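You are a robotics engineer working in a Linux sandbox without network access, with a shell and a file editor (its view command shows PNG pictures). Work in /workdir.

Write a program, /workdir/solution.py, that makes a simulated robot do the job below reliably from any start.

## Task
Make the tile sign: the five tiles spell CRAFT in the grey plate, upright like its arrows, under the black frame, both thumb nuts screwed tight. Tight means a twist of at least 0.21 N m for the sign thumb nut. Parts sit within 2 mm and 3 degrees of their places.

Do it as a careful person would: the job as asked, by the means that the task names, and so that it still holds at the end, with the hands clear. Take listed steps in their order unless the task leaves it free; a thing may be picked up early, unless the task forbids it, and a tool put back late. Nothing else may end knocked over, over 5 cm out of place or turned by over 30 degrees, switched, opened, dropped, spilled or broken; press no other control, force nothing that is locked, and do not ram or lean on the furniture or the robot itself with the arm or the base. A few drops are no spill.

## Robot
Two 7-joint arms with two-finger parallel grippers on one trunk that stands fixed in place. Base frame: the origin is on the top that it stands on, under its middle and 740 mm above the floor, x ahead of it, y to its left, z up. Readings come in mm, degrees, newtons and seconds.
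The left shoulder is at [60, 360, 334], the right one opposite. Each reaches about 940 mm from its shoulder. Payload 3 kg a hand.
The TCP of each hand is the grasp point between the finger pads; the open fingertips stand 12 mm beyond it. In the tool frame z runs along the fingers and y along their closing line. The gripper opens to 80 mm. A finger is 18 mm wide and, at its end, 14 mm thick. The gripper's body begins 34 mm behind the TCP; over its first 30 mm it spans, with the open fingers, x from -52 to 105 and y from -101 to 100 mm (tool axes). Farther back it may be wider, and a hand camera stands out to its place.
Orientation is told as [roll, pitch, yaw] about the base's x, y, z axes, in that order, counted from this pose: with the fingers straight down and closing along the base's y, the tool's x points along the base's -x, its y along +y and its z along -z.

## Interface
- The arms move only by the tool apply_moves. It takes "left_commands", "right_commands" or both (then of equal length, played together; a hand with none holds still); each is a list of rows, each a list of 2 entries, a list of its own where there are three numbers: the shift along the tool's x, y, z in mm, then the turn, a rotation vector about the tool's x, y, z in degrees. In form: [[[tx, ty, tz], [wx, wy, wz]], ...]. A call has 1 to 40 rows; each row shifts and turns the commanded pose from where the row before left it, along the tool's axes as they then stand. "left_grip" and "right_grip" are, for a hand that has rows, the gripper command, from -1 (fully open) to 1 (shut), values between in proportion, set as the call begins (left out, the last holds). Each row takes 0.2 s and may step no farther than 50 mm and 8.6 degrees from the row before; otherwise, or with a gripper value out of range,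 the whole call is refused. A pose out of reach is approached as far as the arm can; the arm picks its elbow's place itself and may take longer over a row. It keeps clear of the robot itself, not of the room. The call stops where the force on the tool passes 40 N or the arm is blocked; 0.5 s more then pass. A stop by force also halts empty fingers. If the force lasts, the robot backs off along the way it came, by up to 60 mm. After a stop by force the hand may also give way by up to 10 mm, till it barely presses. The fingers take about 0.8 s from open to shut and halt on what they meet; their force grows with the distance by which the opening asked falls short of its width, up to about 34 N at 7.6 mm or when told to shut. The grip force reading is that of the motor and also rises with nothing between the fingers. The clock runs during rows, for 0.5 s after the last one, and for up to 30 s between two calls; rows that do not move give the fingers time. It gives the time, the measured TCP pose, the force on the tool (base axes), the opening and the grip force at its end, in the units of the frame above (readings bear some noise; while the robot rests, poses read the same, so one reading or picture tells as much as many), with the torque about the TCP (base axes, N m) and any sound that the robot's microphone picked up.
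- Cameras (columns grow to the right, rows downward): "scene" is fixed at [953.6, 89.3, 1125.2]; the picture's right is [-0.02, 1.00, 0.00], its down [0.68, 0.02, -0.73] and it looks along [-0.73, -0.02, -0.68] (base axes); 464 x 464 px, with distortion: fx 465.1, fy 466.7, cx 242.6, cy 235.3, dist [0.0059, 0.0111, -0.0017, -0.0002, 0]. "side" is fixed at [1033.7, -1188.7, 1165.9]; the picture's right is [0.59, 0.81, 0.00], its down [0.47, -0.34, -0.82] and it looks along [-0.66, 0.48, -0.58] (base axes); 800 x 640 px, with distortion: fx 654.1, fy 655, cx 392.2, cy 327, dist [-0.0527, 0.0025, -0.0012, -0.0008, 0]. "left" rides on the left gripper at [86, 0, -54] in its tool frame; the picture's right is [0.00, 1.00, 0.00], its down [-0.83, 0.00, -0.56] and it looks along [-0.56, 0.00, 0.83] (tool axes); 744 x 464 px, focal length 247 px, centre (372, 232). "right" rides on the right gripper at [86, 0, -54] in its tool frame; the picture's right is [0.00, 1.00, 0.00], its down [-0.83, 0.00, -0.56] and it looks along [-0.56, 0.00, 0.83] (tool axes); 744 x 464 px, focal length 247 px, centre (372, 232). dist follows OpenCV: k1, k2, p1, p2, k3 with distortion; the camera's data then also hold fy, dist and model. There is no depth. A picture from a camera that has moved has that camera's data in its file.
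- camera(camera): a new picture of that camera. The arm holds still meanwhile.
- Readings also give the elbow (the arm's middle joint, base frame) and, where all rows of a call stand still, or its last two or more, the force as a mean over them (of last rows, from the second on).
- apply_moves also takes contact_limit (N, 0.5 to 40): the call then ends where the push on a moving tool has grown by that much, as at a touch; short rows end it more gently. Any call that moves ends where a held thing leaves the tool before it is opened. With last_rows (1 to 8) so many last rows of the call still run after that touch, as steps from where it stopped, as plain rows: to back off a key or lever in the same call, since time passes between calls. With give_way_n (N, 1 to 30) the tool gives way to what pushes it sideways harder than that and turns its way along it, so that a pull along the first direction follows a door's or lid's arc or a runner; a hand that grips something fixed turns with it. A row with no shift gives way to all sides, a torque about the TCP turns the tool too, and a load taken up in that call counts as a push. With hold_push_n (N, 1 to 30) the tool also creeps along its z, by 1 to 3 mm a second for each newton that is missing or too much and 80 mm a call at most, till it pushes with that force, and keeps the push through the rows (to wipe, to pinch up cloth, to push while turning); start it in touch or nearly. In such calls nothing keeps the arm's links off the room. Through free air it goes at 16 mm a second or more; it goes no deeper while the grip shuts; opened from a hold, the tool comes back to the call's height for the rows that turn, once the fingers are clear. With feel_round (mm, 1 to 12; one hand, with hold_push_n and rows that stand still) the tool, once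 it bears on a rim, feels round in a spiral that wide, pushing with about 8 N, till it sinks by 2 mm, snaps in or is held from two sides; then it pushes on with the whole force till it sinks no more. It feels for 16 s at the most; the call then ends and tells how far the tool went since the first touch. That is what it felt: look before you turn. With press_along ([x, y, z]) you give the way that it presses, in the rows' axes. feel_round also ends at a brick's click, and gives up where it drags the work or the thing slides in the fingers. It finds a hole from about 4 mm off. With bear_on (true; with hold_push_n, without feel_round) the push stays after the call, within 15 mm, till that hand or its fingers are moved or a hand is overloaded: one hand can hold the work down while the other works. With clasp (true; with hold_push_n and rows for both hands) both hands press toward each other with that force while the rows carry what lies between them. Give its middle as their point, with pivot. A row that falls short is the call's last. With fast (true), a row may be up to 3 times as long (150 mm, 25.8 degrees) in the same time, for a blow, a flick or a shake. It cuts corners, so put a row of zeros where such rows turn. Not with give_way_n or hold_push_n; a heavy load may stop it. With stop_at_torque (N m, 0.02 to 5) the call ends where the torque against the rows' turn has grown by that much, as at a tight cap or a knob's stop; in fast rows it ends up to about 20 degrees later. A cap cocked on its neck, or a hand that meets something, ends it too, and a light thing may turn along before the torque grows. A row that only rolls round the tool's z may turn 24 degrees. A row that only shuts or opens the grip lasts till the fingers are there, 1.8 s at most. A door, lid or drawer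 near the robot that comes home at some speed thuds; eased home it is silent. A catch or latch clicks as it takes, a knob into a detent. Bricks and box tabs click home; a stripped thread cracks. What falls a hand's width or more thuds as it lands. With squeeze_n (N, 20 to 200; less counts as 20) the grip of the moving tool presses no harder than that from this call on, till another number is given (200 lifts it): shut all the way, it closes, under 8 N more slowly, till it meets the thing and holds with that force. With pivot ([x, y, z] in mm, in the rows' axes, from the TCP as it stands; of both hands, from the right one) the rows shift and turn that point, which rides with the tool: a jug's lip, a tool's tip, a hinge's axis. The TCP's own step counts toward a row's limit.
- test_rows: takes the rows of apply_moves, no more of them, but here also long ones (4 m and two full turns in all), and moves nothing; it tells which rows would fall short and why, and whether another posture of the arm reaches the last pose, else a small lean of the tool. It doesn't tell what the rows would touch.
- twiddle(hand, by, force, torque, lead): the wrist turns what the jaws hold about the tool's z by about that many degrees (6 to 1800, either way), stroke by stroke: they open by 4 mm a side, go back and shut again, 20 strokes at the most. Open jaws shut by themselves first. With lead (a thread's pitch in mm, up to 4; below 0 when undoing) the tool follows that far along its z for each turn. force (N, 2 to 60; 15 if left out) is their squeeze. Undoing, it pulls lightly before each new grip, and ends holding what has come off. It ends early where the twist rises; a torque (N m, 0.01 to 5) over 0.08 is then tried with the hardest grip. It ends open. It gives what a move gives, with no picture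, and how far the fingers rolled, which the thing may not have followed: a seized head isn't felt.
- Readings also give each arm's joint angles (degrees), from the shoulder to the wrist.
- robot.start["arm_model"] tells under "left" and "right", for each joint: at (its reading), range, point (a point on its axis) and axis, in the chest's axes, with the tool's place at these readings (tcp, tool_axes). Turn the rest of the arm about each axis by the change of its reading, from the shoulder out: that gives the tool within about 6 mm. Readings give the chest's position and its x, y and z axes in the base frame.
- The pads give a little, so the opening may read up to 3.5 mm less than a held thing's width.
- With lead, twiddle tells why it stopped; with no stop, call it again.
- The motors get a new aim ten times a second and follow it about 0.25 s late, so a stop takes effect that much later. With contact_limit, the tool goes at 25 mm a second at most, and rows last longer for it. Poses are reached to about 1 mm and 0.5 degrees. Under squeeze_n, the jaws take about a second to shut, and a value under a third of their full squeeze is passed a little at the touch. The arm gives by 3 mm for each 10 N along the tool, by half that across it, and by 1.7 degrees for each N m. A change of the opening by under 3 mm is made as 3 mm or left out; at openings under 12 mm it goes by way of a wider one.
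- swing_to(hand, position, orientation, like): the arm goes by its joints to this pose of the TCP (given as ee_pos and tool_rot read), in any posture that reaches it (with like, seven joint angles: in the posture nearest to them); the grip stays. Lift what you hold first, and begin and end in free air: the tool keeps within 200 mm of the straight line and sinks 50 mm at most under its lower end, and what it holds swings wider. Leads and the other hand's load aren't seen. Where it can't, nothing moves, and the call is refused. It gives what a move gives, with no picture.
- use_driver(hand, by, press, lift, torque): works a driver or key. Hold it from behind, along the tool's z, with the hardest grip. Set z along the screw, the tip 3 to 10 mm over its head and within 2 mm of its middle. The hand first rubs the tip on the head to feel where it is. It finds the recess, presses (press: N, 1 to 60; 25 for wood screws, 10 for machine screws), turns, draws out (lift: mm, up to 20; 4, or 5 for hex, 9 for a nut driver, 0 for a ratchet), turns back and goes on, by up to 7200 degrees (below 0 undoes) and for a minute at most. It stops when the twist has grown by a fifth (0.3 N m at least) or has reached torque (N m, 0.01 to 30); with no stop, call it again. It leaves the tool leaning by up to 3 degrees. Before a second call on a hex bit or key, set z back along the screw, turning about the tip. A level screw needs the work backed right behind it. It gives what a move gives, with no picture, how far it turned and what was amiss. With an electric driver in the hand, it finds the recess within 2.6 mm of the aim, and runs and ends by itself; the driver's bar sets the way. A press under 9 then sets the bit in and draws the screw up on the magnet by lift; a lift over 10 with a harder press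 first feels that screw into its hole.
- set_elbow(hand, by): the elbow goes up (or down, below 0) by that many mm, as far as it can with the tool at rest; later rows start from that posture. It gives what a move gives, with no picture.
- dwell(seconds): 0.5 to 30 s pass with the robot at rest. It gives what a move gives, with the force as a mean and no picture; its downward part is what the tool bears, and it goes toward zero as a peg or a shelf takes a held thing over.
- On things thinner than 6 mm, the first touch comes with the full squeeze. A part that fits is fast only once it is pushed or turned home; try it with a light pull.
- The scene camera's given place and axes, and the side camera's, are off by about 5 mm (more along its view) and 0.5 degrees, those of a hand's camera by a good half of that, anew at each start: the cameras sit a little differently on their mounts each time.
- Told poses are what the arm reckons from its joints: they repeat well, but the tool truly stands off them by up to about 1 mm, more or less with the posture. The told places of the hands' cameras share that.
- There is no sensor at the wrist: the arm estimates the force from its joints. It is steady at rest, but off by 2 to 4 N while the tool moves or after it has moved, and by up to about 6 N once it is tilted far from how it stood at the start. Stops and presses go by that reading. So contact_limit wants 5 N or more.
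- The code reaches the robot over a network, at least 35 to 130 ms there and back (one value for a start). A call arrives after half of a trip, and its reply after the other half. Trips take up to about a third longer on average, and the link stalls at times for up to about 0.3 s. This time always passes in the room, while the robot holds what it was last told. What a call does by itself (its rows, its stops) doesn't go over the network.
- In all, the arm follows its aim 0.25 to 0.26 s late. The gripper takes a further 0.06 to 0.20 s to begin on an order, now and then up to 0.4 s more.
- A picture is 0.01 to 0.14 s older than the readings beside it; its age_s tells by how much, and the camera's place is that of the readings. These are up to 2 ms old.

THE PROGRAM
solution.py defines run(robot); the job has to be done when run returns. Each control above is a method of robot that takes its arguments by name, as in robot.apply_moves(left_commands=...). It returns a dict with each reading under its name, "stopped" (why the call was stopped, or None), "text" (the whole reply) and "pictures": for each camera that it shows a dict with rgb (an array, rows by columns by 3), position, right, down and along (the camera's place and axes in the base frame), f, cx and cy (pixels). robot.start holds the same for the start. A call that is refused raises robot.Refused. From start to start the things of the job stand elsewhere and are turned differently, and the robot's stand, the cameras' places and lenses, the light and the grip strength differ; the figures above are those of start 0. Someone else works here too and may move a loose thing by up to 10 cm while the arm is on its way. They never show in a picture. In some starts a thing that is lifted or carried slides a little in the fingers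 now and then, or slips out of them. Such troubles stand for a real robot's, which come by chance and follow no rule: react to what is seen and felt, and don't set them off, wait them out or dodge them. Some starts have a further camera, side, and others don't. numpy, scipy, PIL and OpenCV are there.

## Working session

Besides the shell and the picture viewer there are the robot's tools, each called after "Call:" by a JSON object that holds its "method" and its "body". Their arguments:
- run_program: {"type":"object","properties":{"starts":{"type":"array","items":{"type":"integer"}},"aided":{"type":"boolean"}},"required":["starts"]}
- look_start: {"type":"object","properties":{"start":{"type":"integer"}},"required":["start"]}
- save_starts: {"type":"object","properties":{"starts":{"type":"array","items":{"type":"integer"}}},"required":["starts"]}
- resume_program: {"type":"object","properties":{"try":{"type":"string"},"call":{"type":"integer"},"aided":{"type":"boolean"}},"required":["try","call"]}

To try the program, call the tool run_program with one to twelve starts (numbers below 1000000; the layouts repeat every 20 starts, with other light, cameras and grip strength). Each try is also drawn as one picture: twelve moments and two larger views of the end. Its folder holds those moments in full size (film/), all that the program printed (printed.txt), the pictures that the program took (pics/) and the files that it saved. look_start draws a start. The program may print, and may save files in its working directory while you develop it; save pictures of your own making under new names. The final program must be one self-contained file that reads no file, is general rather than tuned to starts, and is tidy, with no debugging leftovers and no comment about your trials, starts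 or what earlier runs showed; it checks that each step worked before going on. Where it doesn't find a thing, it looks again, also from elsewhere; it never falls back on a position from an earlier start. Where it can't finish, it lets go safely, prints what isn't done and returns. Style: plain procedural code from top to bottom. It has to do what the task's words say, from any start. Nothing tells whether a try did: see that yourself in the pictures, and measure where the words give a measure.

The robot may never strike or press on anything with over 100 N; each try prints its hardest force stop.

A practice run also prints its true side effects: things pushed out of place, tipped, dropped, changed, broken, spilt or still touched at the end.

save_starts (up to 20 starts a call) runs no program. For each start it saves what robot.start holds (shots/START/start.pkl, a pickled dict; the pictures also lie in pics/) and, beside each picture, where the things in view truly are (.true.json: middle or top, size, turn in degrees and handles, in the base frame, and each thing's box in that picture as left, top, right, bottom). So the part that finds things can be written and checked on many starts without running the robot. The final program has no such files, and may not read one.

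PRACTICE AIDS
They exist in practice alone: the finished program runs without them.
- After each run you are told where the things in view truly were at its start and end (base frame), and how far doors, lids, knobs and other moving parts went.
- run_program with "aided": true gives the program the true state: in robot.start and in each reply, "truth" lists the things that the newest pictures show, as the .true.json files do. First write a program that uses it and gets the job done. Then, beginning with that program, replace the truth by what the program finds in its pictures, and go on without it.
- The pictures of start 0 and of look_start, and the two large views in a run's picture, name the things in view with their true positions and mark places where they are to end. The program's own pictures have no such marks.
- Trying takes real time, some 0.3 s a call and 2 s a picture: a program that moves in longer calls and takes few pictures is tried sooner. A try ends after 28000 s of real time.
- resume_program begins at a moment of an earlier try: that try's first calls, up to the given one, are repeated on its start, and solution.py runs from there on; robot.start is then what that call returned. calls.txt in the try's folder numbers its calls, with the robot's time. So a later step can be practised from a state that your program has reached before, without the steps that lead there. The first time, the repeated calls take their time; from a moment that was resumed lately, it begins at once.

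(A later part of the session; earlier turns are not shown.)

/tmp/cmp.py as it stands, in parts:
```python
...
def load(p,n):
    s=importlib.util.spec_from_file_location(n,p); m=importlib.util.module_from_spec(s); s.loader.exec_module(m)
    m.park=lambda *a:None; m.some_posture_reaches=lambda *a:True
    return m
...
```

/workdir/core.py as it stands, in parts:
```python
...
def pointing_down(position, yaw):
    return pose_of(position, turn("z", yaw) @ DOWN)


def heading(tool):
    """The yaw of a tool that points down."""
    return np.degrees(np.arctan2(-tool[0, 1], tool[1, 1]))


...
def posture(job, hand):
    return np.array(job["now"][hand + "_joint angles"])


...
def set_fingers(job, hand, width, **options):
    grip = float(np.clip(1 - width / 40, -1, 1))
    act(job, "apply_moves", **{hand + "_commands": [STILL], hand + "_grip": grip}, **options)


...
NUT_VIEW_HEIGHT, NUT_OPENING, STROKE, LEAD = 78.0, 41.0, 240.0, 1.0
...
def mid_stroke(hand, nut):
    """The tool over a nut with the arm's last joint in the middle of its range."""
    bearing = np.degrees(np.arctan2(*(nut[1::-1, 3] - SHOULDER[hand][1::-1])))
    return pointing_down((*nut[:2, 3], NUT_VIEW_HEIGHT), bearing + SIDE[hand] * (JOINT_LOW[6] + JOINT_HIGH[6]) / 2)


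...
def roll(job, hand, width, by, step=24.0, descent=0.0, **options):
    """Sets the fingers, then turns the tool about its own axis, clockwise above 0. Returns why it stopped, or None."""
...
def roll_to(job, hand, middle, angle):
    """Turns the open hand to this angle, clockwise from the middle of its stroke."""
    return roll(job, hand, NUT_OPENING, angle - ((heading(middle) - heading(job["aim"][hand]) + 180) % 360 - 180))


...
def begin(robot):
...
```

Call:
{"method": "run_program", "body": {"starts": [500,501,502,503,504,505,506,507,511,514,518,519], "aided": false}}

```text
start 500: the program ran to its end; ended at 627 s after 430 calls; force stops 0; side effects: none; picture: runs/050_start500/film.png
truly, at the start (base frame, mm): sign plate middle [345.0, 45.0, 19.0], turned 90.0 degrees; purple letter tile middle [207.0, -268.0, 20.0], turned 105.0 degrees; green letter tile middle [229.0, -355.0, 20.0], turned -165.0 degrees; yellow letter tile middle [294.0, -245.0, 20.0], turned 105.0 degrees; red letter tile middle [229.0, 299.0, 20.0], turned -6.0 degrees; blue letter tile middle [238.0, 388.0, 20.0], turned 84.0 degrees; sign frame middle [196.0, 17.0, 23.0], turned 97.0 degrees; sign thumb nut middle [351.0, -348.0, 16.0], turned 149.0 degrees; sign thumb nut middle [312.0, 401.0, 16.0], turned 23.0 degrees; right tile board middle [278.0, 339.0, 8.0], turned 84.0 degrees; frame rest board middle [196.0, 17.0, 10.0], turned 97.0 degrees
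truly, at the end (base frame, mm): sign plate middle [345.0, 45.0, 19.0], turned 90.0 degrees; purple letter tile middle [345.0, 161.0, 16.0], turned 90.0 degrees; green letter tile middle [345.0, 45.0, 16.0], turned 90.0 degrees; yellow letter tile middle [346.0, -12.0, 16.0], turned 90.0 degrees; red letter tile middle [345.0, -70.0, 16.0], turned 90.0 degrees; blue letter tile middle [345.0, 104.0, 16.0], turned 90.0 degrees; sign frame middle [345.0, 46.0, 24.0], turned 90.0 degrees; sign thumb nut middle [346.0, -115.0, 34.0], turned 112.0 degrees; sign thumb nut middle [345.0, 205.0, 34.0], turned -133.0 degrees; first print browser page middle [237.0, 742.0, 553.0], turned to -44.0 degrees (shut -55.0, open 55.0)
truly, parts that move: first print browser page turns from -55 (shut) to 55 (open) degrees: -44 at the start, -44 to -44 on the way, -44 at the end
The sign is made.

start 501: the program ran to its end; ended at 659 s after 424 calls; force stops 0; side effects: none; picture: runs/050_start501/film.png
truly, at the start (base frame, mm): sign plate middle [388.0, -65.0, 19.0], turned 91.0 degrees; purple letter tile middle [259.0, -363.0, 20.0], turned 89.0 degrees; green letter tile middle [257.0, -453.0, 20.0], turned 179.0 degrees; yellow letter tile middle [349.0, -365.0, 20.0], turned 89.0 degrees; red letter tile middle [320.0, 186.0, 20.0], turned 14.0 degrees; blue letter tile middle [298.0, 273.0, 20.0], turned 104.0 degrees; sign frame middle [234.0, -89.0, 23.0], turned 93.0 degrees; sign thumb nut middle [360.0, -477.0, 16.0], turned -134.0 degrees; sign thumb nut middle [405.0, 316.0, 16.0], turned -116.0 degrees; right tile board middle [353.0, 241.0, 8.0], turned 104.0 degrees; left tile board middle [303.0, -409.0, 8.0], turned 89.0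 degrees
truly, at the end (base frame, mm): sign plate middle [387.0, -68.0, 19.0], turned 91.0 degrees; purple letter tile middle [385.0, 48.0, 16.0], turned 91.0 degrees; green letter tile middle [388.0, -67.0, 16.0], turned 91.0 degrees; yellow letter tile middle [388.0, -125.0, 16.0], turned 91.0 degrees; red letter tile middle [390.0, -183.0, 16.0], turned 91.0 degrees; blue letter tile middle [386.0, -9.0, 16.0], turned 91.0 degrees; sign frame middle [387.0, -68.0, 24.0], turned 91.0 degrees; sign thumb nut middle [391.0, -228.0, 34.0], turned -126.0 degrees; sign thumb nut middle [384.0, 92.0, 34.0], turned 148.0 degrees; first print browser page middle [287.0, 642.0, 553.0], turned to -44.0 degrees (shut -55.0, open 55.0)
truly, parts that move: first print browser page turns from -55 (shut) to 55 (open) degrees: -44 at the start, -44 to -44 on the way, -44 at the end
The sign is made.

start 502: the program ran to its end; ended at 518 s after 351 calls; force stops 0; side effects: none; picture: runs/050_start502/film.png
truly, at the start (base frame, mm): sign plate middle [262.0, 41.0, 19.0], turned -93.0 degrees; purple letter tile middle [397.0, 302.0, 20.0], turned -93.0 degrees; green letter tile middle [401.0, 392.0, 20.0], turned -3.0 degrees; yellow letter tile middle [307.0, 306.0, 20.0], turned -93.0 degrees; red letter tile middle [359.0, -266.0, 20.0], turned 177.0 degrees; blue letter tile middle [355.0, -355.0, 20.0], turned -93.0 degrees; sign frame middle [410.0, 59.0, 23.0], turned -82.0 degrees; sign thumb nut middle [304.0, 434.0, 16.0], turned 41.0 degrees; sign thumb nut middle [260.0, -273.0, 16.0], turned 164.0 degrees; frame rest board middle [410.0, 59.0, 10.0], turned -82.0 degrees; left tile board middle [354.0, 349.0, 8.0], turned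 -93.0 degrees; right tile board middle [312.0, -308.0, 8.0], turned -93.0 degrees
truly, at the end (base frame, mm): sign plate middle [262.0, 39.0, 19.0], turned -93.0 degrees; purple letter tile middle [255.0, -76.0, 16.0], turned -93.0 degrees; green letter tile middle [262.0, 39.0, 16.0], turned -93.0 degrees; yellow letter tile middle [265.0, 97.0, 16.0], turned -93.0 degrees; red letter tile middle [268.0, 154.0, 16.0], turned -93.0 degrees; blue letter tile middle [258.0, -19.0, 16.0], turned -93.0 degrees; sign frame middle [261.0, 39.0, 24.0], turned -93.0 degrees; sign thumb nut middle [271.0, 199.0, 34.0], turned -113.0 degrees; sign thumb nut middle [253.0, -121.0, 34.0], turned 103.0 degrees; first print browser page middle [363.0, -692.0, 553.0], turned to -44.0 degrees (shut -55.0, open 55.0); second print browser page middle [346.0, -757.0, 553.0], turned to -36.0 degrees (shut -55.0, open 55.0)
truly, parts that move: first print browser page turns from -55 (shut) to 55 (open) degrees: -44 at the start, -44 to -44 on the way, -44 at the end; second print browser page turns from -55 (shut) to 55 (open) degrees: -36 at the start, -36 to -36 on the way, -36 at the end
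The sign is made.

start 503: the program ran to its end; ended at 590 s after 351 calls; force stops 0; side effects: none; picture: runs/050_start503/film.png
truly, at the start (base frame, mm): sign plate middle [255.0, -61.0, 19.0], turned -88.0 degrees; purple letter tile middle [366.0, 195.0, 20.0], turned -99.0 degrees; green letter tile middle [380.0, 284.0, 20.0], turned -9.0 degrees; yellow letter tile middle [277.0, 209.0, 20.0], turned -99.0 degrees; red letter tile middle [368.0, -347.0, 20.0], turned 172.0 degrees; blue letter tile middle [356.0, -436.0, 20.0], turned -98.0 degrees; sign frame middle [405.0, -53.0, 23.0], turned -95.0 degrees; sign thumb nut middle [264.0, 328.0, 16.0], turned -8.0 degrees; sign thumb nut middle [257.0, -349.0, 16.0], turned -144.0 degrees; frame rest board middle [405.0, -53.0, 10.0], turned -95.0 degrees; right tile board middle [317.0, -385.0, 8.0], turned -98.0 degrees; left tile board middle [329.0, 246.0, 8.0], turned -99.0 degrees
truly, at the end (base frame, mm): sign plate middle [254.0, -59.0, 19.0], turned -88.0 degrees; purple letter tile middle [259.0, -175.0, 16.0], turned -88.0 degrees; green letter tile middle [255.0, -59.0, 16.0], turned -88.0 degrees; yellow letter tile middle [253.0, -1.0, 16.0], turned -88.0 degrees; red letter tile middle [251.0, 56.0, 16.0], turned -88.0 degrees; blue letter tile middle [256.0, -117.0, 16.0], turned -88.0 degrees; sign frame middle [254.0, -59.0, 24.0], turned -88.0 degrees; sign thumb nut middle [249.0, 101.0, 34.0], turned -101.0 degrees; sign thumb nut middle [260.0, -219.0, 34.0], turned -137.0 degrees; first print browser page middle [363.0, -792.0, 553.0], turned to -44.0 degrees (shut -55.0, open 55.0)
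truly, parts that move: first print browser page turns from -55 (shut) to 55 (open) degrees: -44 at the start, -44 to -44 on the way, -44 at the end
The sign is made.

start 504: the program ran to its end; ended at 490 s after 323 calls; force stops 0; side effects: none; picture: runs/050_start504/film.png
truly, at the start (base frame, mm): sign plate middle [252.0, 25.0, 19.0], turned -85.0 degrees; purple letter tile middle [381.0, 275.0, 20.0], turned -87.0 degrees; green letter tile middle [377.0, 365.0, 20.0], turned 3.0 degrees; yellow letter tile middle [291.0, 271.0, 20.0], turned -87.0 degrees; red letter tile middle [341.0, -274.0, 20.0], turned 179.0 degrees; blue letter tile middle [340.0, -364.0, 20.0], turned -91.0 degrees; sign frame middle [388.0, 18.0, 23.0], turned -86.0 degrees; sign thumb nut middle [390.0, 465.0, 8.0], turned 172.0 degrees; sign thumb nut middle [276.0, -261.0, 16.0], turned 122.0 degrees; right tile board middle [296.0, -319.0, 8.0], turned -91.0 degrees; left tile board middle [334.0, 318.0, 8.0], turned -87.0 degrees; frame rest board middle [388.0, 18.0, 10.0], turned -86.0 degrees
truly, at the end (base frame, mm): sign plate middle [252.0, 24.0, 19.0], turned -85.0 degrees; purple letter tile middle [263.0, -91.0, 16.0], turned -85.0 degrees; green letter tile middle [252.0, 24.0, 16.0], turned -85.0 degrees; yellow letter tile middle [247.0, 82.0, 16.0], turned -85.0 degrees; red letter tile middle [242.0, 139.0, 16.0], turned -85.0 degrees; blue letter tile middle [258.0, -34.0, 16.0], turned -85.0 degrees; sign frame middle [253.0, 24.0, 24.0], turned -85.0 degrees; sign thumb nut middle [267.0, -135.0, 34.0], turned -72.0 degrees; sign thumb nut middle [238.0, 183.0, 34.0], turned 98.0 degrees; first print browser page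 middle [363.0, -692.0, 553.0], turned to -44.0 degrees (shut -55.0, open 55.0); second print browser page middle [346.0, -757.0, 553.0], turned to -36.0 degrees (shut -55.0, open 55.0)
truly, parts that move: first print browser page turns from -55 (shut) to 55 (open) degrees: -44 at the start, -44 to -44 on the way, -44 at the end; second print browser page turns from -55 (shut) to 55 (open) degrees: -36 at the start, -36 to -36 on the way, -36 at the end
The sign is made.

start 505: the program ran to its end; ended at 512 s after 322 calls; force stops 0; side effects: none; picture: runs/050_start505/film.png
truly, at the start (base frame, mm): sign plate middle [247.0, 31.0, 19.0], turned -91.0 degrees; purple letter tile middle [372.0, 280.0, 20.0], turned -90.0 degrees; green letter tile middle [372.0, 370.0, 20.0], turned 0.0 degrees; yellow letter tile middle [282.0, 279.0, 20.0], turned -90.0 degrees; red letter tile middle [369.0, -268.0, 20.0], turned -179.0 degrees; blue letter tile middle [370.0, -358.0, 20.0], turned -89.0 degrees; sign frame middle [383.0, 10.0, 23.0], turned -86.0 degrees; sign thumb nut middle [244.0, 404.0, 16.0], turned -130.0 degrees; sign thumb nut middle [267.0, -326.0, 16.0], turned -166.0 degrees; frame rest board middle [383.0, 10.0, 10.0], turned -86.0 degrees; right tile board middle [324.0, -314.0, 8.0], turned -89.0 degrees; left tile board middle [327.0, 324.0, 8.0], turned -90.0 degrees; first print browser page middle [363.0, -692.0, 553.0], turned to -44.0 degrees (shut -55.0, open 55.0)
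truly, at the end (base frame, mm): sign plate middle [246.0, 32.0, 19.0], turned -91.0 degrees; purple letter tile middle [243.0, -83.0, 16.0], turned -91.0 degrees; green letter tile middle [246.0, 33.0, 16.0], turned -91.0 degrees; yellow letter tile middle [247.0, 91.0, 16.0], turned -92.0 degrees; red letter tile middle [249.0, 148.0, 16.0], turned -92.0 degrees; blue letter tile middle [245.0, -26.0, 16.0], turned -91.0 degrees; sign frame middle [246.0, 32.0, 24.0], turned -92.0 degrees; sign thumb nut middle [250.0, 192.0, 34.0], turned 100.0 degrees; sign thumb nut middle [242.0, -128.0, 34.0], turned 140.0 degrees; first print browser page middle [363.0, -692.0, 553.0], turned to -44.0 degrees (shut -55.0, open 55.0); second print browser page middle [346.0, -757.0, 553.0], turned to -36.0 degrees (shut -55.0, open 55.0)
truly, parts that move: first print browser page turns from -55 (shut) to 55 (open) degrees: -44 at the start, -44 to -44 on the way, -44 at the end; second print browser page turns from -55 (shut) to 55 (open) degrees: -36 at the start, -36 to -36 on the way, -36 at the end
The sign is made.

start 506: the program ran to its end; ended at 495 s after 326 calls; force stops 0; side effects: none; picture: runs/050_start506/film.png
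truly, at the start (base frame, mm): sign plate middle [435.0, 12.0, 19.0], turned 100.0 degrees; purple letter tile middle [262.0, -245.0, 20.0], turned 68.0 degrees; green letter tile middle [228.0, -328.0, 20.0], turned 158.0 degrees; yellow letter tile middle [345.0, -279.0, 20.0], turned 68.0 degrees; red letter tile middle [290.0, 288.0, 20.0], turned -3.0 degrees; blue letter tile middle [295.0, 378.0, 20.0], turned 87.0 degrees; sign frame middle [266.0, 18.0, 23.0], turned 82.0 degrees; sign thumb nut middle [332.0, -368.0, 16.0], turned -37.0 degrees; sign thumb nut middle [421.0, 298.0, 16.0], turned 47.0 degrees; right tile board middle [338.0, 330.0, 8.0], turned 87.0 degrees
truly, at the end (base frame, mm): sign plate middle [435.0, 12.0, 19.0], turned 100.0 degrees; purple letter tile middle [415.0, 126.0, 16.0], turned 100.0 degrees; green letter tile middle [435.0, 12.0, 16.0], turned 100.0 degrees; yellow letter tile middle [445.0, -45.0, 16.0], turned 100.0 degrees; red letter tile middle [455.0, -103.0, 16.0], turned 100.0 degrees; blue letter tile middle [425.0, 69.0, 16.0], turned 100.0 degrees; sign frame middle [434.0, 12.0, 24.0], turned 100.0 degrees; sign thumb nut middle [462.0, -146.0, 34.0], turned -75.0 degrees; sign thumb nut middle [408.0, 169.0, 34.0], turned -69.0 degrees; first print browser page middle [287.0, 742.0, 553.0], turned to -44.0 degrees (shut -55.0, open 55.0); second print browser page middle [304.0, 807.0, 553.0], turned to -36.0 degrees (shut -55.0, open 55.0)
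truly, parts that move: first print browser page turns from -55 (shut) to 55 (open) degrees: -44 at the start, -44 to -44 on the way, -44 at the end; second print browser page turns from -55 (shut) to 55 (open) degrees: -36 at the start, -36 to -36 on the way, -36 at the end
The sign is made.

start 507: the program ran to its end; ended at 531 s after 344 calls; force stops 0; side effects: none; picture: runs/050_start507/film.png
truly, at the start (base frame, mm): sign plate middle [404.0, 65.0, 19.0], turned 83.0 degrees; purple letter tile middle [285.0, -185.0, 20.0], turned 90.0 degrees; green letter tile middle [285.0, -275.0, 20.0], turned -180.0 degrees; yellow letter tile middle [375.0, -185.0, 20.0], turned 90.0 degrees; red letter tile middle [284.0, 357.0, 20.0], turned -2.0 degrees; blue letter tile middle [287.0, 447.0, 20.0], turned 88.0 degrees; sign frame middle [265.0, 79.0, 23.0], turned 93.0 degrees; sign thumb nut middle [225.0, -322.0, 8.0], turned 85.0 degrees; sign thumb nut middle [393.0, 351.0, 16.0], turned -174.0 degrees; right tile board middle [330.0, 401.0, 8.0], turned 88.0 degrees
truly, at the end (base frame, mm): sign plate middle [404.0, 64.0, 19.0], turned 83.0 degrees; purple letter tile middle [418.0, 179.0, 16.0], turned 83.0 degrees; green letter tile middle [403.0, 64.0, 16.0], turned 83.0 degrees; yellow letter tile middle [397.0, 6.0, 16.0], turned 83.0 degrees; red letter tile middle [390.0, -52.0, 16.0], turned 83.0 degrees; blue letter tile middle [411.0, 122.0, 16.0], turned 83.0 degrees; sign frame middle [403.0, 64.0, 24.0], turned 83.0 degrees; sign thumb nut middle [384.0, -95.0, 34.0], turned 75.0 degrees; sign thumb nut middle [424.0, 222.0, 34.0], turned 91.0 degrees
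The sign is made.

start 511: the program ran to its end; ended at 583 s after 399 calls; force stops 0; side effects: none; picture: runs/050_start511/film.png
truly, at the start (base frame, mm): sign plate middle [403.0, 73.0, 19.0], turned 98.0 degrees; purple letter tile middle [275.0, -203.0, 20.0], turned 78.0 degrees; green letter tile middle [257.0, -291.0, 20.0], turned 168.0 degrees; yellow letter tile middle [363.0, -222.0, 20.0], turned 78.0 degrees; red letter tile middle [285.0, 347.0, 20.0], turned -4.0 degrees; blue letter tile middle [292.0, 437.0, 20.0], turned 86.0 degrees; sign frame middle [252.0, 64.0, 23.0], turned 86.0 degrees; sign thumb nut middle [318.0, -316.0, 16.0], turned 2.0 degrees; sign thumb nut middle [374.0, 395.0, 16.0], turned -19.0 degrees; right tile board middle [333.0, 389.0, 8.0], turned 86.0 degrees
truly, at the end (base frame, mm): sign plate middle [404.0, 74.0, 19.0], turned 97.0 degrees; purple letter tile middle [388.0, 188.0, 16.0], turned 98.0 degrees; green letter tile middle [403.0, 74.0, 16.0], turned 97.0 degrees; yellow letter tile middle [411.0, 17.0, 16.0], turned 97.0 degrees; red letter tile middle [418.0, -41.0, 16.0], turned 98.0 degrees; blue letter tile middle [396.0, 132.0, 16.0], turned 97.0 degrees; sign frame middle [403.0, 75.0, 24.0], turned 97.0 degrees; sign thumb nut middle [424.0, -85.0, 34.0], turned -21.0 degrees; sign thumb nut middle [383.0, 233.0, 34.0], turned -137.0 degrees; first print browser page middle [287.0, 792.0, 553.0], turned to -44.0 degrees (shut -55.0, open 55.0)
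truly, parts that move: first print browser page turns from -55 (shut) to 55 (open) degrees: -44 at the start, -44 to -44 on the way, -44 at the end
The sign is made.

start 514: the program ran to its end; ended at 939 s after 614 calls; force stops 0; side effects: none; picture: runs/050_start514/film.png
truly, at the start (base frame, mm): sign plate middle [254.0, -85.0, 19.0], turned -97.0 degrees; purple letter tile middle [397.0, 236.0, 20.0], turned -66.0 degrees; green letter tile middle [360.0, 318.0, 20.0], turned 24.0 degrees; yellow letter tile middle [315.0, 199.0, 20.0], turned -66.0 degrees; red letter tile middle [353.0, -353.0, 20.0], turned -174.0 degrees; blue letter tile middle [363.0, -443.0, 20.0], turned -84.0 degrees; sign frame middle [433.0, -57.0, 23.0], turned -107.0 degrees; sign thumb nut middle [276.0, 304.0, 16.0], turned -112.0 degrees; sign thumb nut middle [278.0, -387.0, 16.0], turned -98.0 degrees; frame rest board middle [433.0, -57.0, 10.0], turned -107.0 degrees; right tile board middle [313.0, -403.0, 8.0], turned -84.0 degrees; first print browser page middle [363.0, -792.0, 553.0], turned to -44.0 degrees (shut -55.0, open 55.0); left tile board middle [337.0, 258.0, 8.0], turned -66.0 degrees
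truly, at the end (base frame, mm): sign plate middle [252.0, -87.0, 19.0], turned -97.0 degrees; purple letter tile middle [238.0, -202.0, 16.0], turned -96.0 degrees; green letter tile middle [252.0, -87.0, 16.0], turned -97.0 degrees; yellow letter tile middle [258.0, -29.0, 16.0], turned -97.0 degrees; red letter tile middle [265.0, 28.0, 16.0], turned -97.0 degrees; blue letter tile middle [245.0, -145.0, 16.0], turned -97.0 degrees; sign frame middle [251.0, -87.0, 24.0], turned -97.0 degrees; sign thumb nut middle [271.0, 72.0, 34.0], turned 143.0 degrees; sign thumb nut middle [233.0, -246.0, 34.0], turned -144.0 degrees; first print browser page middle [363.0, -792.0, 553.0], turned to -44.0 degrees (shut -55.0, open 55.0)
truly, parts that move: first print browser page turns from -55 (shut) to 55 (open) degrees: -44 at the start, -44 to -44 on the way, -44 at the end
The sign is made.

start 518: the program ran to its end; ended at 893 s after 610 calls; force stops 0; side effects: none; picture: runs/050_start518/film.png
truly, at the start (base frame, mm): sign plate middle [264.0, -57.0, 19.0], turned -89.0 degrees; purple letter tile middle [367.0, 206.0, 20.0], turned -80.0 degrees; green letter tile middle [353.0, 294.0, 20.0], turned 10.0 degrees; yellow letter tile middle [279.0, 191.0, 20.0], turned -80.0 degrees; red letter tile middle [368.0, -369.0, 20.0], turned 160.0 degrees; blue letter tile middle [337.0, -454.0, 20.0], turned -110.0 degrees; sign frame middle [415.0, -73.0, 23.0], turned -100.0 degrees; sign thumb nut middle [235.0, 326.0, 13.0], turned 45.0 degrees; sign thumb nut middle [252.0, -332.0, 16.0], turned 128.0 degrees; right tile board middle [311.0, -396.0, 8.0], turned -110.0 degrees; frame rest board middle [415.0, -73.0,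 10.0], turned -100.0 degrees
truly, at the end (base frame, mm): sign plate middle [271.0, -54.0, 19.0], turned -91.0 degrees; purple letter tile middle [268.0, -171.0, 16.0], turned -91.0 degrees; green letter tile middle [270.0, -55.0, 16.0], turned -91.0 degrees; yellow letter tile middle [271.0, 3.0, 16.0], turned -91.0 degrees; red letter tile middle [273.0, 61.0, 16.0], turned -91.0 degrees; blue letter tile middle [269.0, -113.0, 16.0], turned -91.0 degrees; sign frame middle [270.0, -54.0, 24.0], turned -91.0 degrees; sign thumb nut middle [267.0, -214.0, 34.0], turned -82.0 degrees; sign thumb nut middle [274.0, 106.0, 34.0], turned 102.0 degrees; first print browser page middle [363.0, -792.0, 553.0], turned to -44.0 degrees (shut -55.0, open 55.0)
truly, parts that move: first print browser page turns from -55 (shut) to 55 (open) degrees: -44 at the start, -44 to -44 on the way, -44 at the end
The sign is made.

start 519: the program ran to its end; ended at 580 s after 386 calls; force stops 0; side effects: none; picture: runs/050_start519/film.png
truly, at the start (base frame, mm): sign plate middle [389.0, -78.0, 19.0], turned 93.0 degrees; purple letter tile middle [256.0, -334.0, 20.0], turned 95.0 degrees; green letter tile middle [265.0, -424.0, 20.0], turned -175.0 degrees; yellow letter tile middle [346.0, -326.0, 20.0], turned 95.0 degrees; red letter tile middle [275.0, 168.0, 20.0], turned -1.0 degrees; blue letter tile middle [277.0, 258.0, 20.0], turned 89.0 degrees; sign frame middle [265.0, -75.0, 23.0], turned 90.0 degrees; sign thumb nut middle [270.0, -279.0, 11.0], turned -179.0 degrees; sign thumb nut middle [356.0, 189.0, 16.0], turned -128.0 degrees; left tile board middle [305.0, -375.0, 8.0], turned 95.0 degrees; right tile board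 middle [321.0, 213.0, 8.0], turned 89.0 degrees
truly, at the end (base frame, mm): sign plate middle [389.0, -79.0, 19.0], turned 93.0 degrees; purple letter tile middle [382.0, 37.0, 16.0], turned 93.0 degrees; green letter tile middle [388.0, -79.0, 16.0], turned 93.0 degrees; yellow letter tile middle [391.0, -137.0, 16.0], turned 93.0 degrees; red letter tile middle [395.0, -195.0, 16.0], turned 93.0 degrees; blue letter tile middle [385.0, -20.0, 16.0], turned 93.0 degrees; sign frame middle [388.0, -79.0, 24.0], turned 93.0 degrees; sign thumb nut middle [397.0, -238.0, 34.0], turned 178.0 degrees; sign thumb nut middle [380.0, 81.0, 34.0], turned 163.0 degrees; first print browser page middle [287.0, 642.0, 553.0], turned to -44.0 degrees (shut -55.0, open 55.0); second print browser page middle [304.0, 707.0, 553.0], turned to -36.0 degrees (shut -55.0, open 55.0)
truly, parts that move: first print browser page turns from -55 (shut) to 55 (open) degrees: -44 at the start, -44 to -44 on the way, -44 at the end; second print browser page turns from -55 (shut) to 55 (open) degrees: -36 at the start, -36 to -36 on the way, -36 at the end
The sign is made.
```

View /workdir/runs/050_start518/film.png

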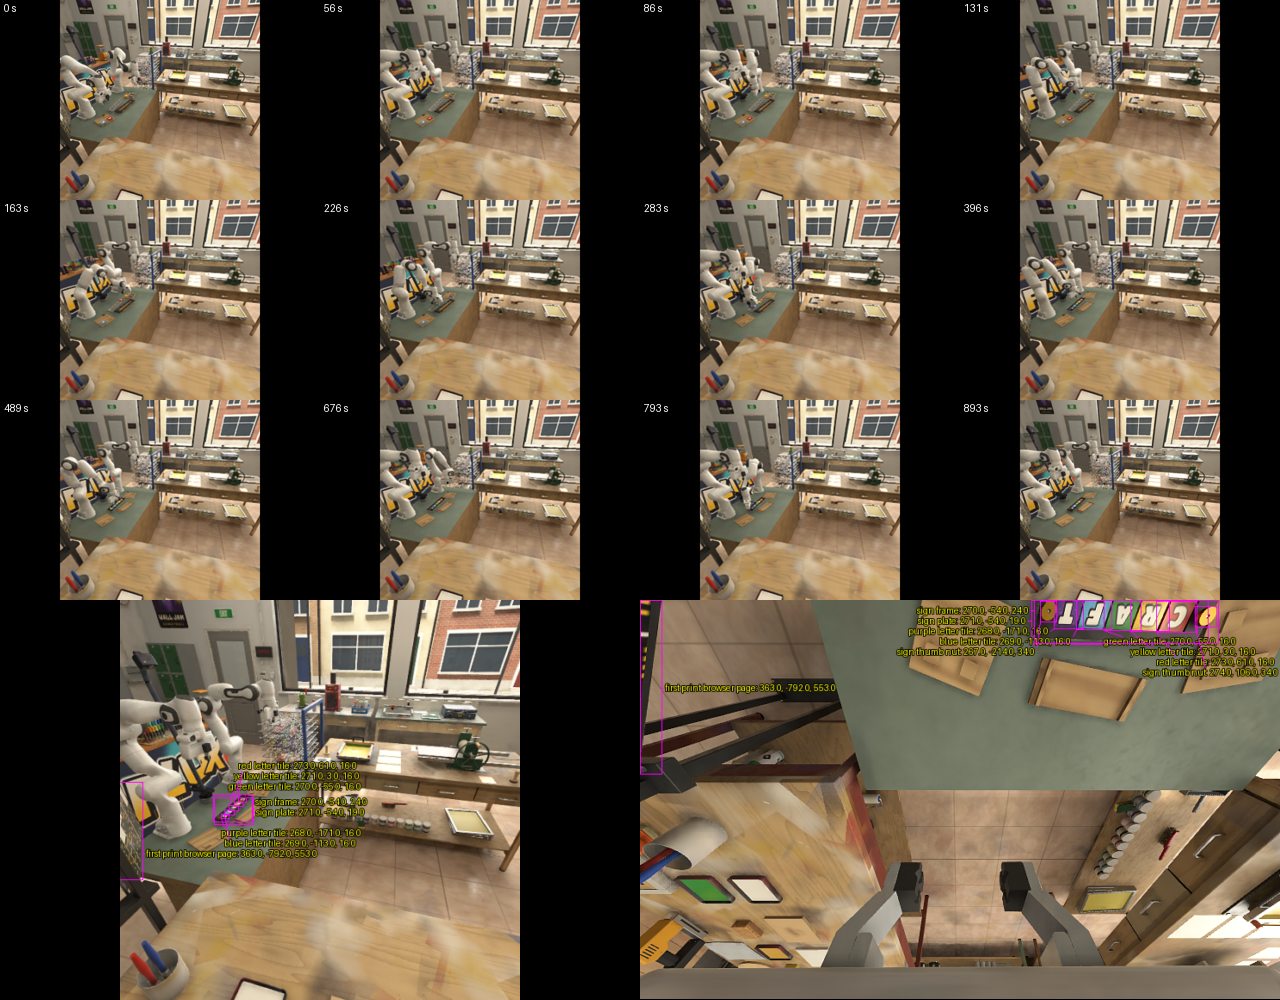

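View /workdir/runs/050_start514/film.png

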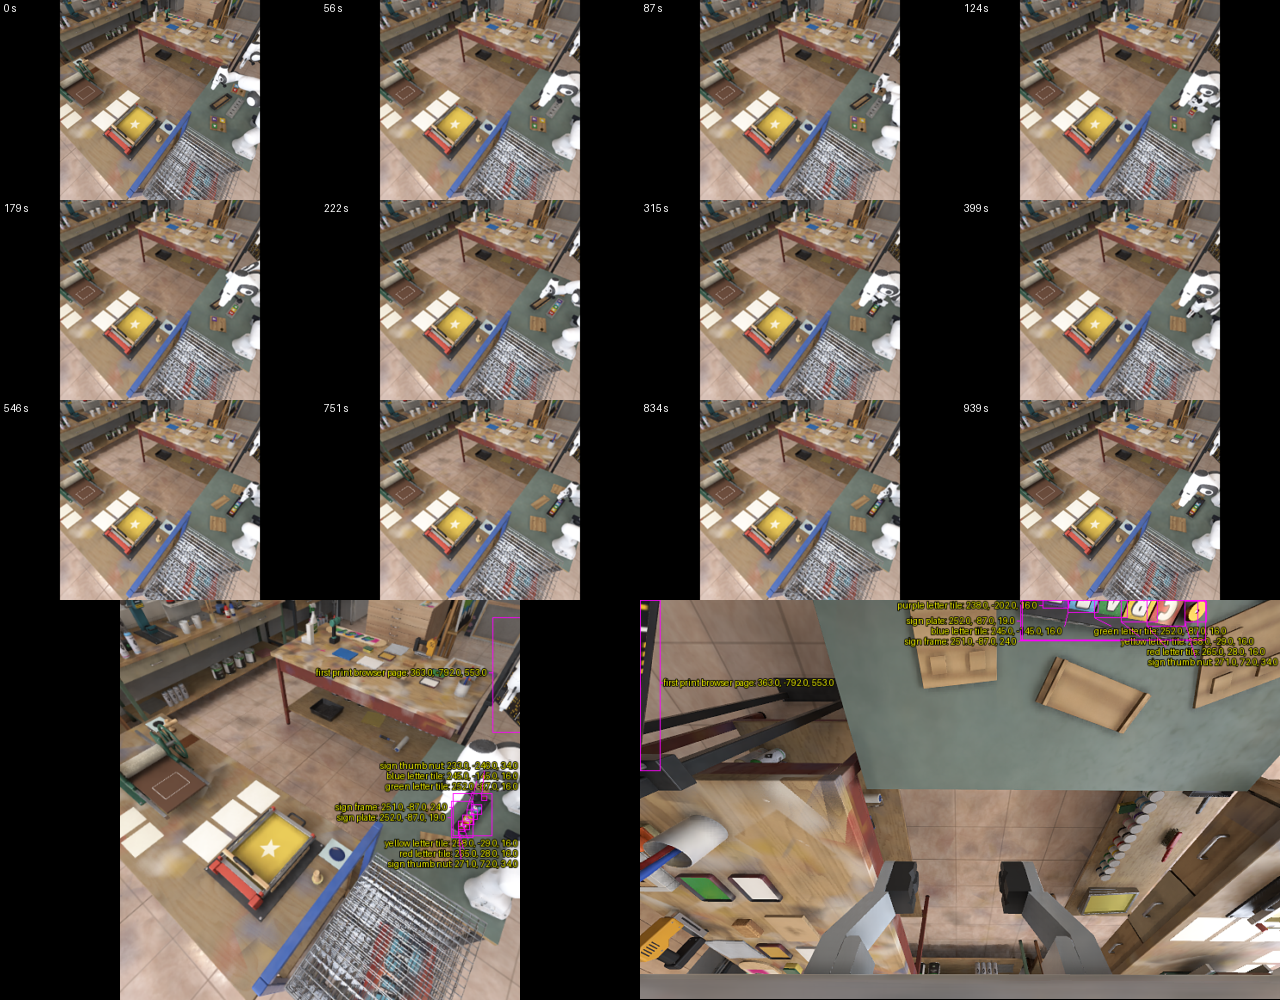

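```bash
cd /workdir && python3 - <<'E'
import glob,json,numpy as np,os
for s in (514,518):
    o=[]
    for f in sorted(glob.glob(f'runs/050_start{s}/pics/*.json'))[14:]:
        j=json.load(open(f)); n=os.path.basename(f)
        r,d,a=(np.array(j[k]) for k in ('right','down','along'))
        x=-0.83*d-0.56*a; z=-0.56*d+0.83*a
        p=np.array(j['position'])-86*x+54*z
        o.append('%s%s(%d,%d,%d)'%(n[:3],n[4],*p))
    print(s,' '.join(o))
E
```

```text
514 038l(347,-352,67) 049l(265,29,67) 056l(266,28,66) 065r(311,194,66) 076r(258,-28,66) 079r(259,-28,66) 093r(258,-27,65) 101r(357,314,66) 111r(251,-86,66) 114r(251,-86,66) 123r(252,-85,66) 131r(356,-443,66) 147r(244,-144,66) 154r(245,-143,66) 163l(393,232,66) 173l(238,-200,66) 179l(239,-200,66) 184l(429,-55,135) 200r(287,-304,101) 203r(287,-304,101) 211l(399,-46,67) 214l(399,-46,66) 222r(431,-56,134) 237l(278,127,102) 240l(278,127,102) 250l(278,127,102) 256l(278,127,102) 265r(252,-86,135) 271r(275,300,66) 281r(270,71,78) 290r(269,73,81) 292r(269,73,81) 346r(269,72,77) 348r(269,72,77) 357l(274,-385,66) 366l(232,-244,79) 376l(232,-245,81) 378l(232,-246,81) 511l(232,-245,78) 513l(231,-245,79) 635l(231,-244,78) 637l(231,-244,79) 662l(231,-245,79) 664l(230,-245,78)
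518 039l(264,-68,136) 042l(264,-68,135) 044l(263,1,135) 047l(459,30,300) 050l(263,-58,135) 052l(265,-128,136) 055l(264,-128,135) 057l(263,-57,136) 061r(263,-57,134) 064r(261,13,135) 066r(261,13,135) 068r(262,-56,135) 075r(362,-369,66) 085r(261,60,66) 094r(261,59,66) 100r(276,187,66) 110r(266,0,66) 113r(266,0,65) 124r(266,0,65) 132r(351,292,66) 144r(273,-39,96) 149r(279,-8,66) 159r(269,-55,67) 162r(269,-55,66) 171r(269,-55,66) 178r(332,-452,66) 197r(268,-113,66) 200r(268,-112,66) 208r(269,-113,66) 217l(366,203,66) 227l(268,-171,66) 233l(267,-172,66) 240r(409,-72,135) 252r(447,-76,96) 256r(447,-76,96) 261r(416,-71,134) 276l(332,157,101) 279l(332,157,101) 291l(332,157,101) 297l(332,157,101) 303l(332,157,101) 306l(332,157,101) 316l(332,157,101) 326l(332,157,101) 335r(269,-55,135) 342l(250,-330,65) 354l(266,-215,108) 357l(267,-215,108) 360l(287,-184,210) 366l(281,-207,66) 370l(280,-208,67) 373l(293,-186,210) 378r(338,-168,135) 385r(299,-207,79) 390r(338,-169,135) 396r(301,-208,81) 401r(338,-169,135) 408r(300,-208,80) 413r(338,-169,135) 419r(301,-208,80) 425r(338,-169,135) 440r(159,-29,66) 445r(159,-25,66) 455r(273,103,78) 464r(273,104,79) 466r(273,104,80) 505r(273,104,77) 507r(273,104,77) 512r(325,273,135) 525l(393,309,136) 528l(393,309,135) 531l(392,309,210) 533l(399,280,300) 536r(399,-279,300) 539l(399,120,281) 542r(399,-119,280) 546l(419,330,280) 551r(331,263,135) 566r(488,184,66) 575l(487,187,66) 586l(436,94,99) 591l(456,133,66) 600l(266,-214,78) 621l(267,-215,81) 623l(268,-215,80) 657l(266,-214,77) 659l(266,-215,78)
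```

```bash
cd /workdir && grep -n camera runs/050_start514/calls.txt | tail -9 | cut -d: -f2; awk '$1>=336 && $1<=470 {printf "%s:%.1f ", $1, $2-p} {p=$2}' runs/050_start514/calls.txt; echo; for r in 044 048 049; do for d in runs/${r}_*; do echo -n "${d: -3}: "; grep -E "twist_borne|screw_down  =" $d/printed.txt | sed -E 's/.*twist_borne.*= (\S+).*/\1/; s/.*screw_down  = (.).*/\1|/' | tr '\n' ' '; echo; done; done
```

```text
325 483.9 s camera
334 492.8 s camera
336 495.2 s camera
463 703.1 s camera
465 705.5 s camera
582 895.5 s camera
584 897.9 s camera
608 931.8 s camera
610 933.7 s camera
336:0.0 337:1.0 338:1.0 339:0.7 340:1.0 341:1.9 342:1.6 343:2.2 344:2.1 345:2.4 346:2.1 347:2.4 348:2.0 349:2.3 350:2.2 351:2.4 352:2.0 353:2.3 354:2.0 355:2.3 356:2.0 357:2.4 358:1.9 359:2.2 360:2.0 361:1.9 362:1.0 363:1.9 364:1.0 365:2.0 366:1.1 367:1.8 368:0.9 369:2.2 370:1.0 371:1.9 372:1.0 373:2.0 374:0.9 375:1.6 376:2.3 377:1.8 378:2.0 379:0.9 380:2.0 381:1.0 382:1.7 383:1.0 384:1.9 385:1.0 386:2.0 387:0.9 388:2.0 389:0.9 390:2.0 391:1.0 392:1.5 393:2.2 394:1.9 395:2.0 396:1.0 397:1.9 398:1.0 399:1.9 400:1.2 401:2.0 402:0.9 403:2.8 404:1.7 405:1.9 406:1.0 407:2.0 408:0.9 409:1.6 410:2.4 411:2.1 412:1.8 413:0.9 414:1.8 415:1.0 416:1.9 417:1.0 418:1.9 419:1.0 420:2.0 421:0.9 422:2.0 423:0.9 424:2.0 425:1.0 426:1.5 427:2.4 428:1.9 429:2.0 430:1.0 431:1.8 432:1.0 433:2.0 434:0.9 435:2.0 436:0.9 437:2.4 438:1.0 439:1.9 440:1.0 441:2.7 442:1.9 443:1.6 444:2.3 445:2.2 446:1.9 447:1.0 448:1.8 449:1.1 450:2.0 451:1.0 452:1.9 453:1.0 454:2.4 455:0.9 456:2.0 457:0.9 458:2.8 459:1.7 460:0.8 461:0.9 462:2.4 463:0.0 464:2.4 465:0.0 466:1.2 467:0.9 468:0.8 469:1.0 470:1.9 
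312: 0.06 -0.06 0.21 0.16 0.08 -0.02 0.30 T| 0.18 0.29 T| 
313: 0.14 0.20 0.40 T| 0.29 T| 
314: 0.16 0.26 T| 0.28 T| 
315: 0.13 0.07 0.31 T| 0.22 0.07 -0.01 0.28 T| 
316: 0.11 -0.02 0.29 T| 0.08 0.02 0.22 0.19 0.07 -0.04 0.30 T| 
317: 0.00 0.21 0.11 -0.03 0.28 T| 0.01 0.29 T| 
318: -0.04 0.29 T| 0.23 0.12 -0.01 0.30 T| 
319: 0.30 T| 0.20 0.05 -0.12 0.27 T| 
320: -0.02 0.22 0.25 T| 0.30 T| 
321: 0.11 0.05 0.23 0.16 0.13 0.04 0.13 0.27 T| 0.03 0.29 T| 
322: 0.01 0.00 0.05 -0.01 0.02 0.01 0.03 0.02 0.20 0.22 0.11 0.05 0.09 0.28 T| -0.05 0.19 0.27 T| 
323: 0.08 -0.03 0.24 0.19 0.14 -0.03 0.22 0.14 0.02 0.24 0.20 0.16 0.02 0.33 T| 0.15 0.24 0.24 0.28 T| 
420: 0.18 0.04 0.16 0.33 T| 0.24 0.13 0.09 -0.03 0.29 T| 
421: 0.14 0.03 0.27 T| 0.05 0.19 0.33 T| 
422: 0.06 0.33 T| 0.06 0.37 T| 
424: 0.33 T| 0.27 T| 0.35 T| 
425: 0.32 T| 0.25 T| 
428: 0.21 0.17 -0.01 0.34 T| 0.21 0.16 0.27 T| 
429: 0.07 0.25 T| 0.25 T| 
430: 0.10 -0.02 0.23 0.11 0.12 0.01 0.19 0.14 0.07 0.15 0.34 T| 0.04 0.32 T| 
432: 0.25 T| 0.07 0.29 T| 
433: 0.19 0.01 0.38 T| 0.02 0.43 T| 
434: 0.20 0.16 0.10 -0.05 0.18 0.18 0.06 0.27 T| 0.17 0.31 T| 
435: 0.11 0.10 0.24 0.31 T| 0.33 T| 
436: 0.04 0.07 0.18 0.14 0.04 -0.03 0.20 0.12 0.02 0.27 T| -0.04 0.12 0.29 T| 
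437: 0.20 0.05 0.03 0.26 T| 0.20 0.06 0.06 0.29 T| 
438: 0.17 0.19 0.13 -0.03 0.14 0.21 0.14 -0.07 0.16 0.12 0.05 -0.05 0.23 0.14 0.03 0.24 0.22 0.14 0.05 0.32 T| 0.32 T| 
439: 0.29 T| 0.16 0.10 -0.04 0.44 T| 
```

```bash
cd /workdir && cat > x_tw.py <<'E'


def run(robot):
    job = begin(robot)
    hand = 'left'
    job['aim'][hand] = pointing_down(job['aim'][hand][:3, 3], heading(job['aim'][hand]))
    def nuts():
        r = robot.camera(camera=hand)
        return [(x['centre'], x['yaw'], x['tilt']) for x in r.get('truth') or [] if 'nut' in x['name']]
    print('start', job['aim'][hand][:3, 3], heading(job['aim'][hand]), posture(job, hand), nuts())
    for sq in (26, 35, 44):
        roll(job, hand, NUT_OPENING, 0.1, squeeze_n=sq)
        out = []
        for k in range(8):
            roll(job, hand, 0, 7.5, 4.0, squeeze_n=sq)
            a = job['now']; set_fingers(job, hand, NUT_OPENING); b = job['now']
            out.append('%.2f-%.2f G%.0f w%.1f F%.0f' % (a['left_moment'][2], b['left_moment'][2], a['left_gripper_force'], a['left_gripper_width'], np.linalg.norm(a['left_ft_force'])))
        print(sq, ' | '.join(out), nuts())
        roll(job, hand, NUT_OPENING, -60)
E
cat core.py x_tw.py > solution.py
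```

```text
(no output)
```

Call:
{"method": "resume_program", "body": {"try": "050_start514", "call": 360, "aided": true}}

```text
start 514: the program ran to its end; ended at 617 s after 58 calls; force stops 0; side effects: none; picture: runs/051_start514/film.png
truly, at the start (base frame, mm): sign plate middle [254.0, -85.0, 19.0], turned -97.0 degrees; purple letter tile middle [397.0, 236.0, 20.0], turned -66.0 degrees; green letter tile middle [360.0, 318.0, 20.0], turned 24.0 degrees; yellow letter tile middle [315.0, 199.0, 20.0], turned -66.0 degrees; red letter tile middle [353.0, -353.0, 20.0], turned -174.0 degrees; blue letter tile middle [363.0, -443.0, 20.0], turned -84.0 degrees; sign frame middle [433.0, -57.0, 23.0], turned -107.0 degrees; sign thumb nut middle [276.0, 304.0, 16.0], turned -112.0 degrees; sign thumb nut middle [278.0, -387.0, 16.0], turned -98.0 degrees; frame rest board middle [433.0, -57.0, 10.0], turned -107.0 degrees; right tile board middle [313.0, -403.0, 8.0], turned -84.0 degrees; first print browser page middle [363.0, -792.0, 553.0], turned to -44.0 degrees (shut -55.0, open 55.0); left tile board middle [337.0, 258.0, 8.0], turned -66.0 degrees
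truly, at the end (base frame, mm): sign plate middle [252.0, -86.0, 19.0], turned -97.0 degrees; purple letter tile middle [239.0, -202.0, 16.0], turned -96.0 degrees; green letter tile middle [253.0, -86.0, 16.0], turned -97.0 degrees; yellow letter tile middle [259.0, -29.0, 16.0], turned -97.0 degrees; red letter tile middle [266.0, 29.0, 16.0], turned -96.0 degrees; blue letter tile middle [246.0, -144.0, 16.0], turned -96.0 degrees; sign frame middle [252.0, -87.0, 25.0], turned -97.0 degrees; sign thumb nut middle [271.0, 73.0, 34.0], turned 144.0 degrees; sign thumb nut middle [234.0, -245.0, 38.0], turned 169.0 degrees; right tile board middle [313.0, -403.0, 8.0], turned -84.0 degrees; frame rest board middle [433.0, -57.0, 10.0], turned -107.0 degrees; first print browser page middle [363.0, -792.0, 553.0], turned to -44.0 degrees (shut -55.0, open 55.0)
truly, parts that move: first print browser page turns from -55 (shut) to 55 (open) degrees: -44 at the start, -44 to -44 on the way, -44 at the end
start [ 232.9 -245.5   43.7] 13.400349065495957 [ 89.9  40.6 -16.1 107.4  18.8  34.5  75.3] [([271.0, 73.0, 34.0], 144.0, 0), ([234.0, -245.0, 39.0], -11.0, 0)]
26 -0.07--0.06 G21 w29.3 F2 | 0.15-0.15 G21 w29.3 F3 | 0.07-0.06 G21 w29.3 F2 | 0.16-0.14 G21 w29.3 F4 | 0.07-0.07 G21 w29.3 F2 | 0.05-0.05 G21 w29.3 F2 | 0.16-0.16 G21 w29.3 F3 | 0.08-0.10 G21 w29.3 F3 [([271.0, 73.0, 34.0], 144.0, 0), ([234.0, -245.0, 39.0], -71.0, 0)]
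35 0.02-0.00 G35 w29.3 F3 | 0.05-0.04 G35 w29.3 F3 | 0.15-0.15 G35 w29.3 F3 | 0.06-0.04 G35 w29.3 F4 | 0.04-0.04 G35 w29.3 F2 | 0.03-0.03 G35 w29.3 F3 | 0.05-0.05 G35 w29.3 F3 | -0.03--0.02 G35 w29.3 F2 [([271.0, 73.0, 34.0], 144.0, 0), ([234.0, -245.0, 38.0], -131.0, 0)]
44 0.01-0.01 G35 w29.3 F2 | 0.15-0.12 G35 w29.3 F2 | 0.04-0.05 G35 w29.3 F2 | 0.03-0.01 G35 w29.3 F3 | -0.03--0.03 G35 w29.3 F2 | 0.05-0.04 G35 w29.3 F3 | 0.04-0.04 G34 w29.3 F5 | 0.06-0.06 G35 w29.3 F2 [([271.0, 73.0, 34.0], 144.0, 0), ([234.0, -245.0, 38.0], 169.0, 0)]
```

```bash
cd /workdir && cp bak/core_050.py solution.py; n=$(grep -n ">screw_down" runs/049_start434/printed.txt | tail -1 | cut -d: -f1); sed -n "$((n-3)),$((n+12))p" runs/049_start434/printed.txt | sed 's/ E \[[^]]*\]//' | cut -c1-150; awk '$1>=336 && $1<=350' runs/050_start514/calls.txt | tr '\n' ';'; echo; awk '$1>=268 && $1<=300 {printf "%s:%.1f ", $1, $2-p} {p=$2}' runs/050_start514/calls.txt
```

```text
 line_up  left T[234.5 -245.9 62.2|-43.9 t0.0] = None 
  #357 520s l apply T[234.7 -246.2 49.0|-43.7 t0.1] w41.1 q [ 83  39  -9 108  10  34  24] F [-1.1, 0.4, 0.8] M0.15 G0  
 sink  left 49.23 = -0.23 
 >screw_down  left T[234.5 -245.9 78.0|-118.9 t0.0]
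  #358 521s l apply T[234.5 -246.2 49.0|1.6 t0.2] w41.1 q [ 90  40 -17 107  19  35  63] F [-0.1, 0.2, 0.2] M0.11 G0  
  #359 525s l apply T[233.9 -246.3 48.1|120.8 t0.1] w28.5 q [  47   43   28  106  -32   38 -145] F [0.0, 0.0, 0.0] M-0.03 G26 [] 
  #360 528s l apply T[235.0 -246.4 48.5|1.7 t0.2] w40.7 q [ 91  40 -18 107  19  35  63] F [0.2, -0.4, 1.2] M0.17 G0  
  #361 531s l apply T[233.6 -245.5 47.8|120.6 t0.0] w28.5 q [  47   43   28  106  -31   38 -146] F [-2.8, 3.5, 0.4] M0.12 G26 [] 
  #362 535s l apply T[234.8 -245.6 47.9|1.4 t0.2] w40.7 q [ 91  40 -18 108  20  35  62] F [-0.7, 0.1, -0.2] M0.13 G0  
  #363 538s l apply T[233.7 -245.6 46.9|120.8 t0.1] w28.5 q [  47   43   28  106  -31   38 -145] F [-2.0, 1.3, 0.1] M0.17 G26 [] 
  #364 542s l apply T[234.4 -246.8 46.9|1.2 t0.2] w40.7 q [ 92  41 -18 107  20  36  62] F [-0.6, 0.7, 0.6] M0.16 G0  
  #365 546s l apply T[233.4 -245.2 46.2|120.8 t0.0] w28.5 q [  47   44   28  106  -32   38 -145] F [-2.6, 3.9, 1.0] M0.09 G26 [] 
  #366 549s l apply T[234.0 -245.6 45.9|1.4 t0.1] w40.7 q [ 90  40 -16 107  19  35  63] F [-0.4, -0.7, -0.6] M-0.04 G0  
  #367 553s l apply T[233.6 -245.1 45.5|120.6 t0.0] w28.5 q [  47   44   28  106  -32   38 -145] F [-2.1, 3.2, 0.6] M0.11 G26 [] 
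  #368 556s l apply T[234.7 -246.0 45.3|1.4 t0.1] w40.7 q [ 90  40 -16 107  19  35  63] F [-0.2, -0.1, 0.0] M0.14 G0  
  #369 560s l apply T[234.4 -245.6 44.6|120.5 t0.0] w28.9 q [  46   44   28  106  -33   38 -145] F [-3.2, 3.8, 0.8] M0.26 G26 [] 
336 495.2 s camera;337 496.2 s apply_moves;338 497.2 s apply_moves;339 497.9 s apply_moves;340 498.9 s apply_moves;341 500.8 s apply_moves;342 502.4 s apply_moves;343 504.6 s apply_moves;344 506.7 s apply_moves;345 509.1 s apply_moves;346 511.2 s apply_moves;347 513.6 s apply_moves;348 515.6 s apply_moves;349 517.9 s apply_moves;350 520.1 s apply_moves;
268:3.8 269:3.5 270:3.7 271:3.4 272:3.8 273:3.5 274:3.8 275:3.3 276:3.8 277:3.4 278:4.2 279:3.4 280:3.9 281:2.4 282:2.0 283:0.9 284:2.0 285:1.0 286:1.9 287:1.0 288:1.9 289:1.0 290:2.5 291:1.2 292:1.9 293:1.0 294:1.9 295:1.0 296:2.6 297:3.7 298:2.4 299:2.0 300:0.9 
```

```bash
cd /workdir && cat > x_tw.py <<'E'


def run(robot):
    print(robot.start['stopped'], [l for l in robot.start['text'].split('\n') if not l.startswith(('right_', 'chest'))])
    job = begin(robot)
    hand = 'left'
    job['aim'][hand] = pointing_down(job['aim'][hand][:3, 3], heading(job['aim'][hand]))
    middle = mid_stroke(hand, job['aim'][hand])
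    print('middle', heading(middle))
    for k in range(2):
        for f in (lambda: roll_to(job, hand, middle, -120), lambda: roll(job, hand, 0, STROKE, descent=0.6, squeeze_n=26)):
            t = job['now']['clock']; s = f()
            print(s, '%.1f s' % (job['now']['clock'] - t), job['now']['left_tool_rot'], posture(job, hand), job['now']['text'].split('\n')[0][:200])
E
cat core.py x_tw.py > solution.py
```

```text
(no output)
```

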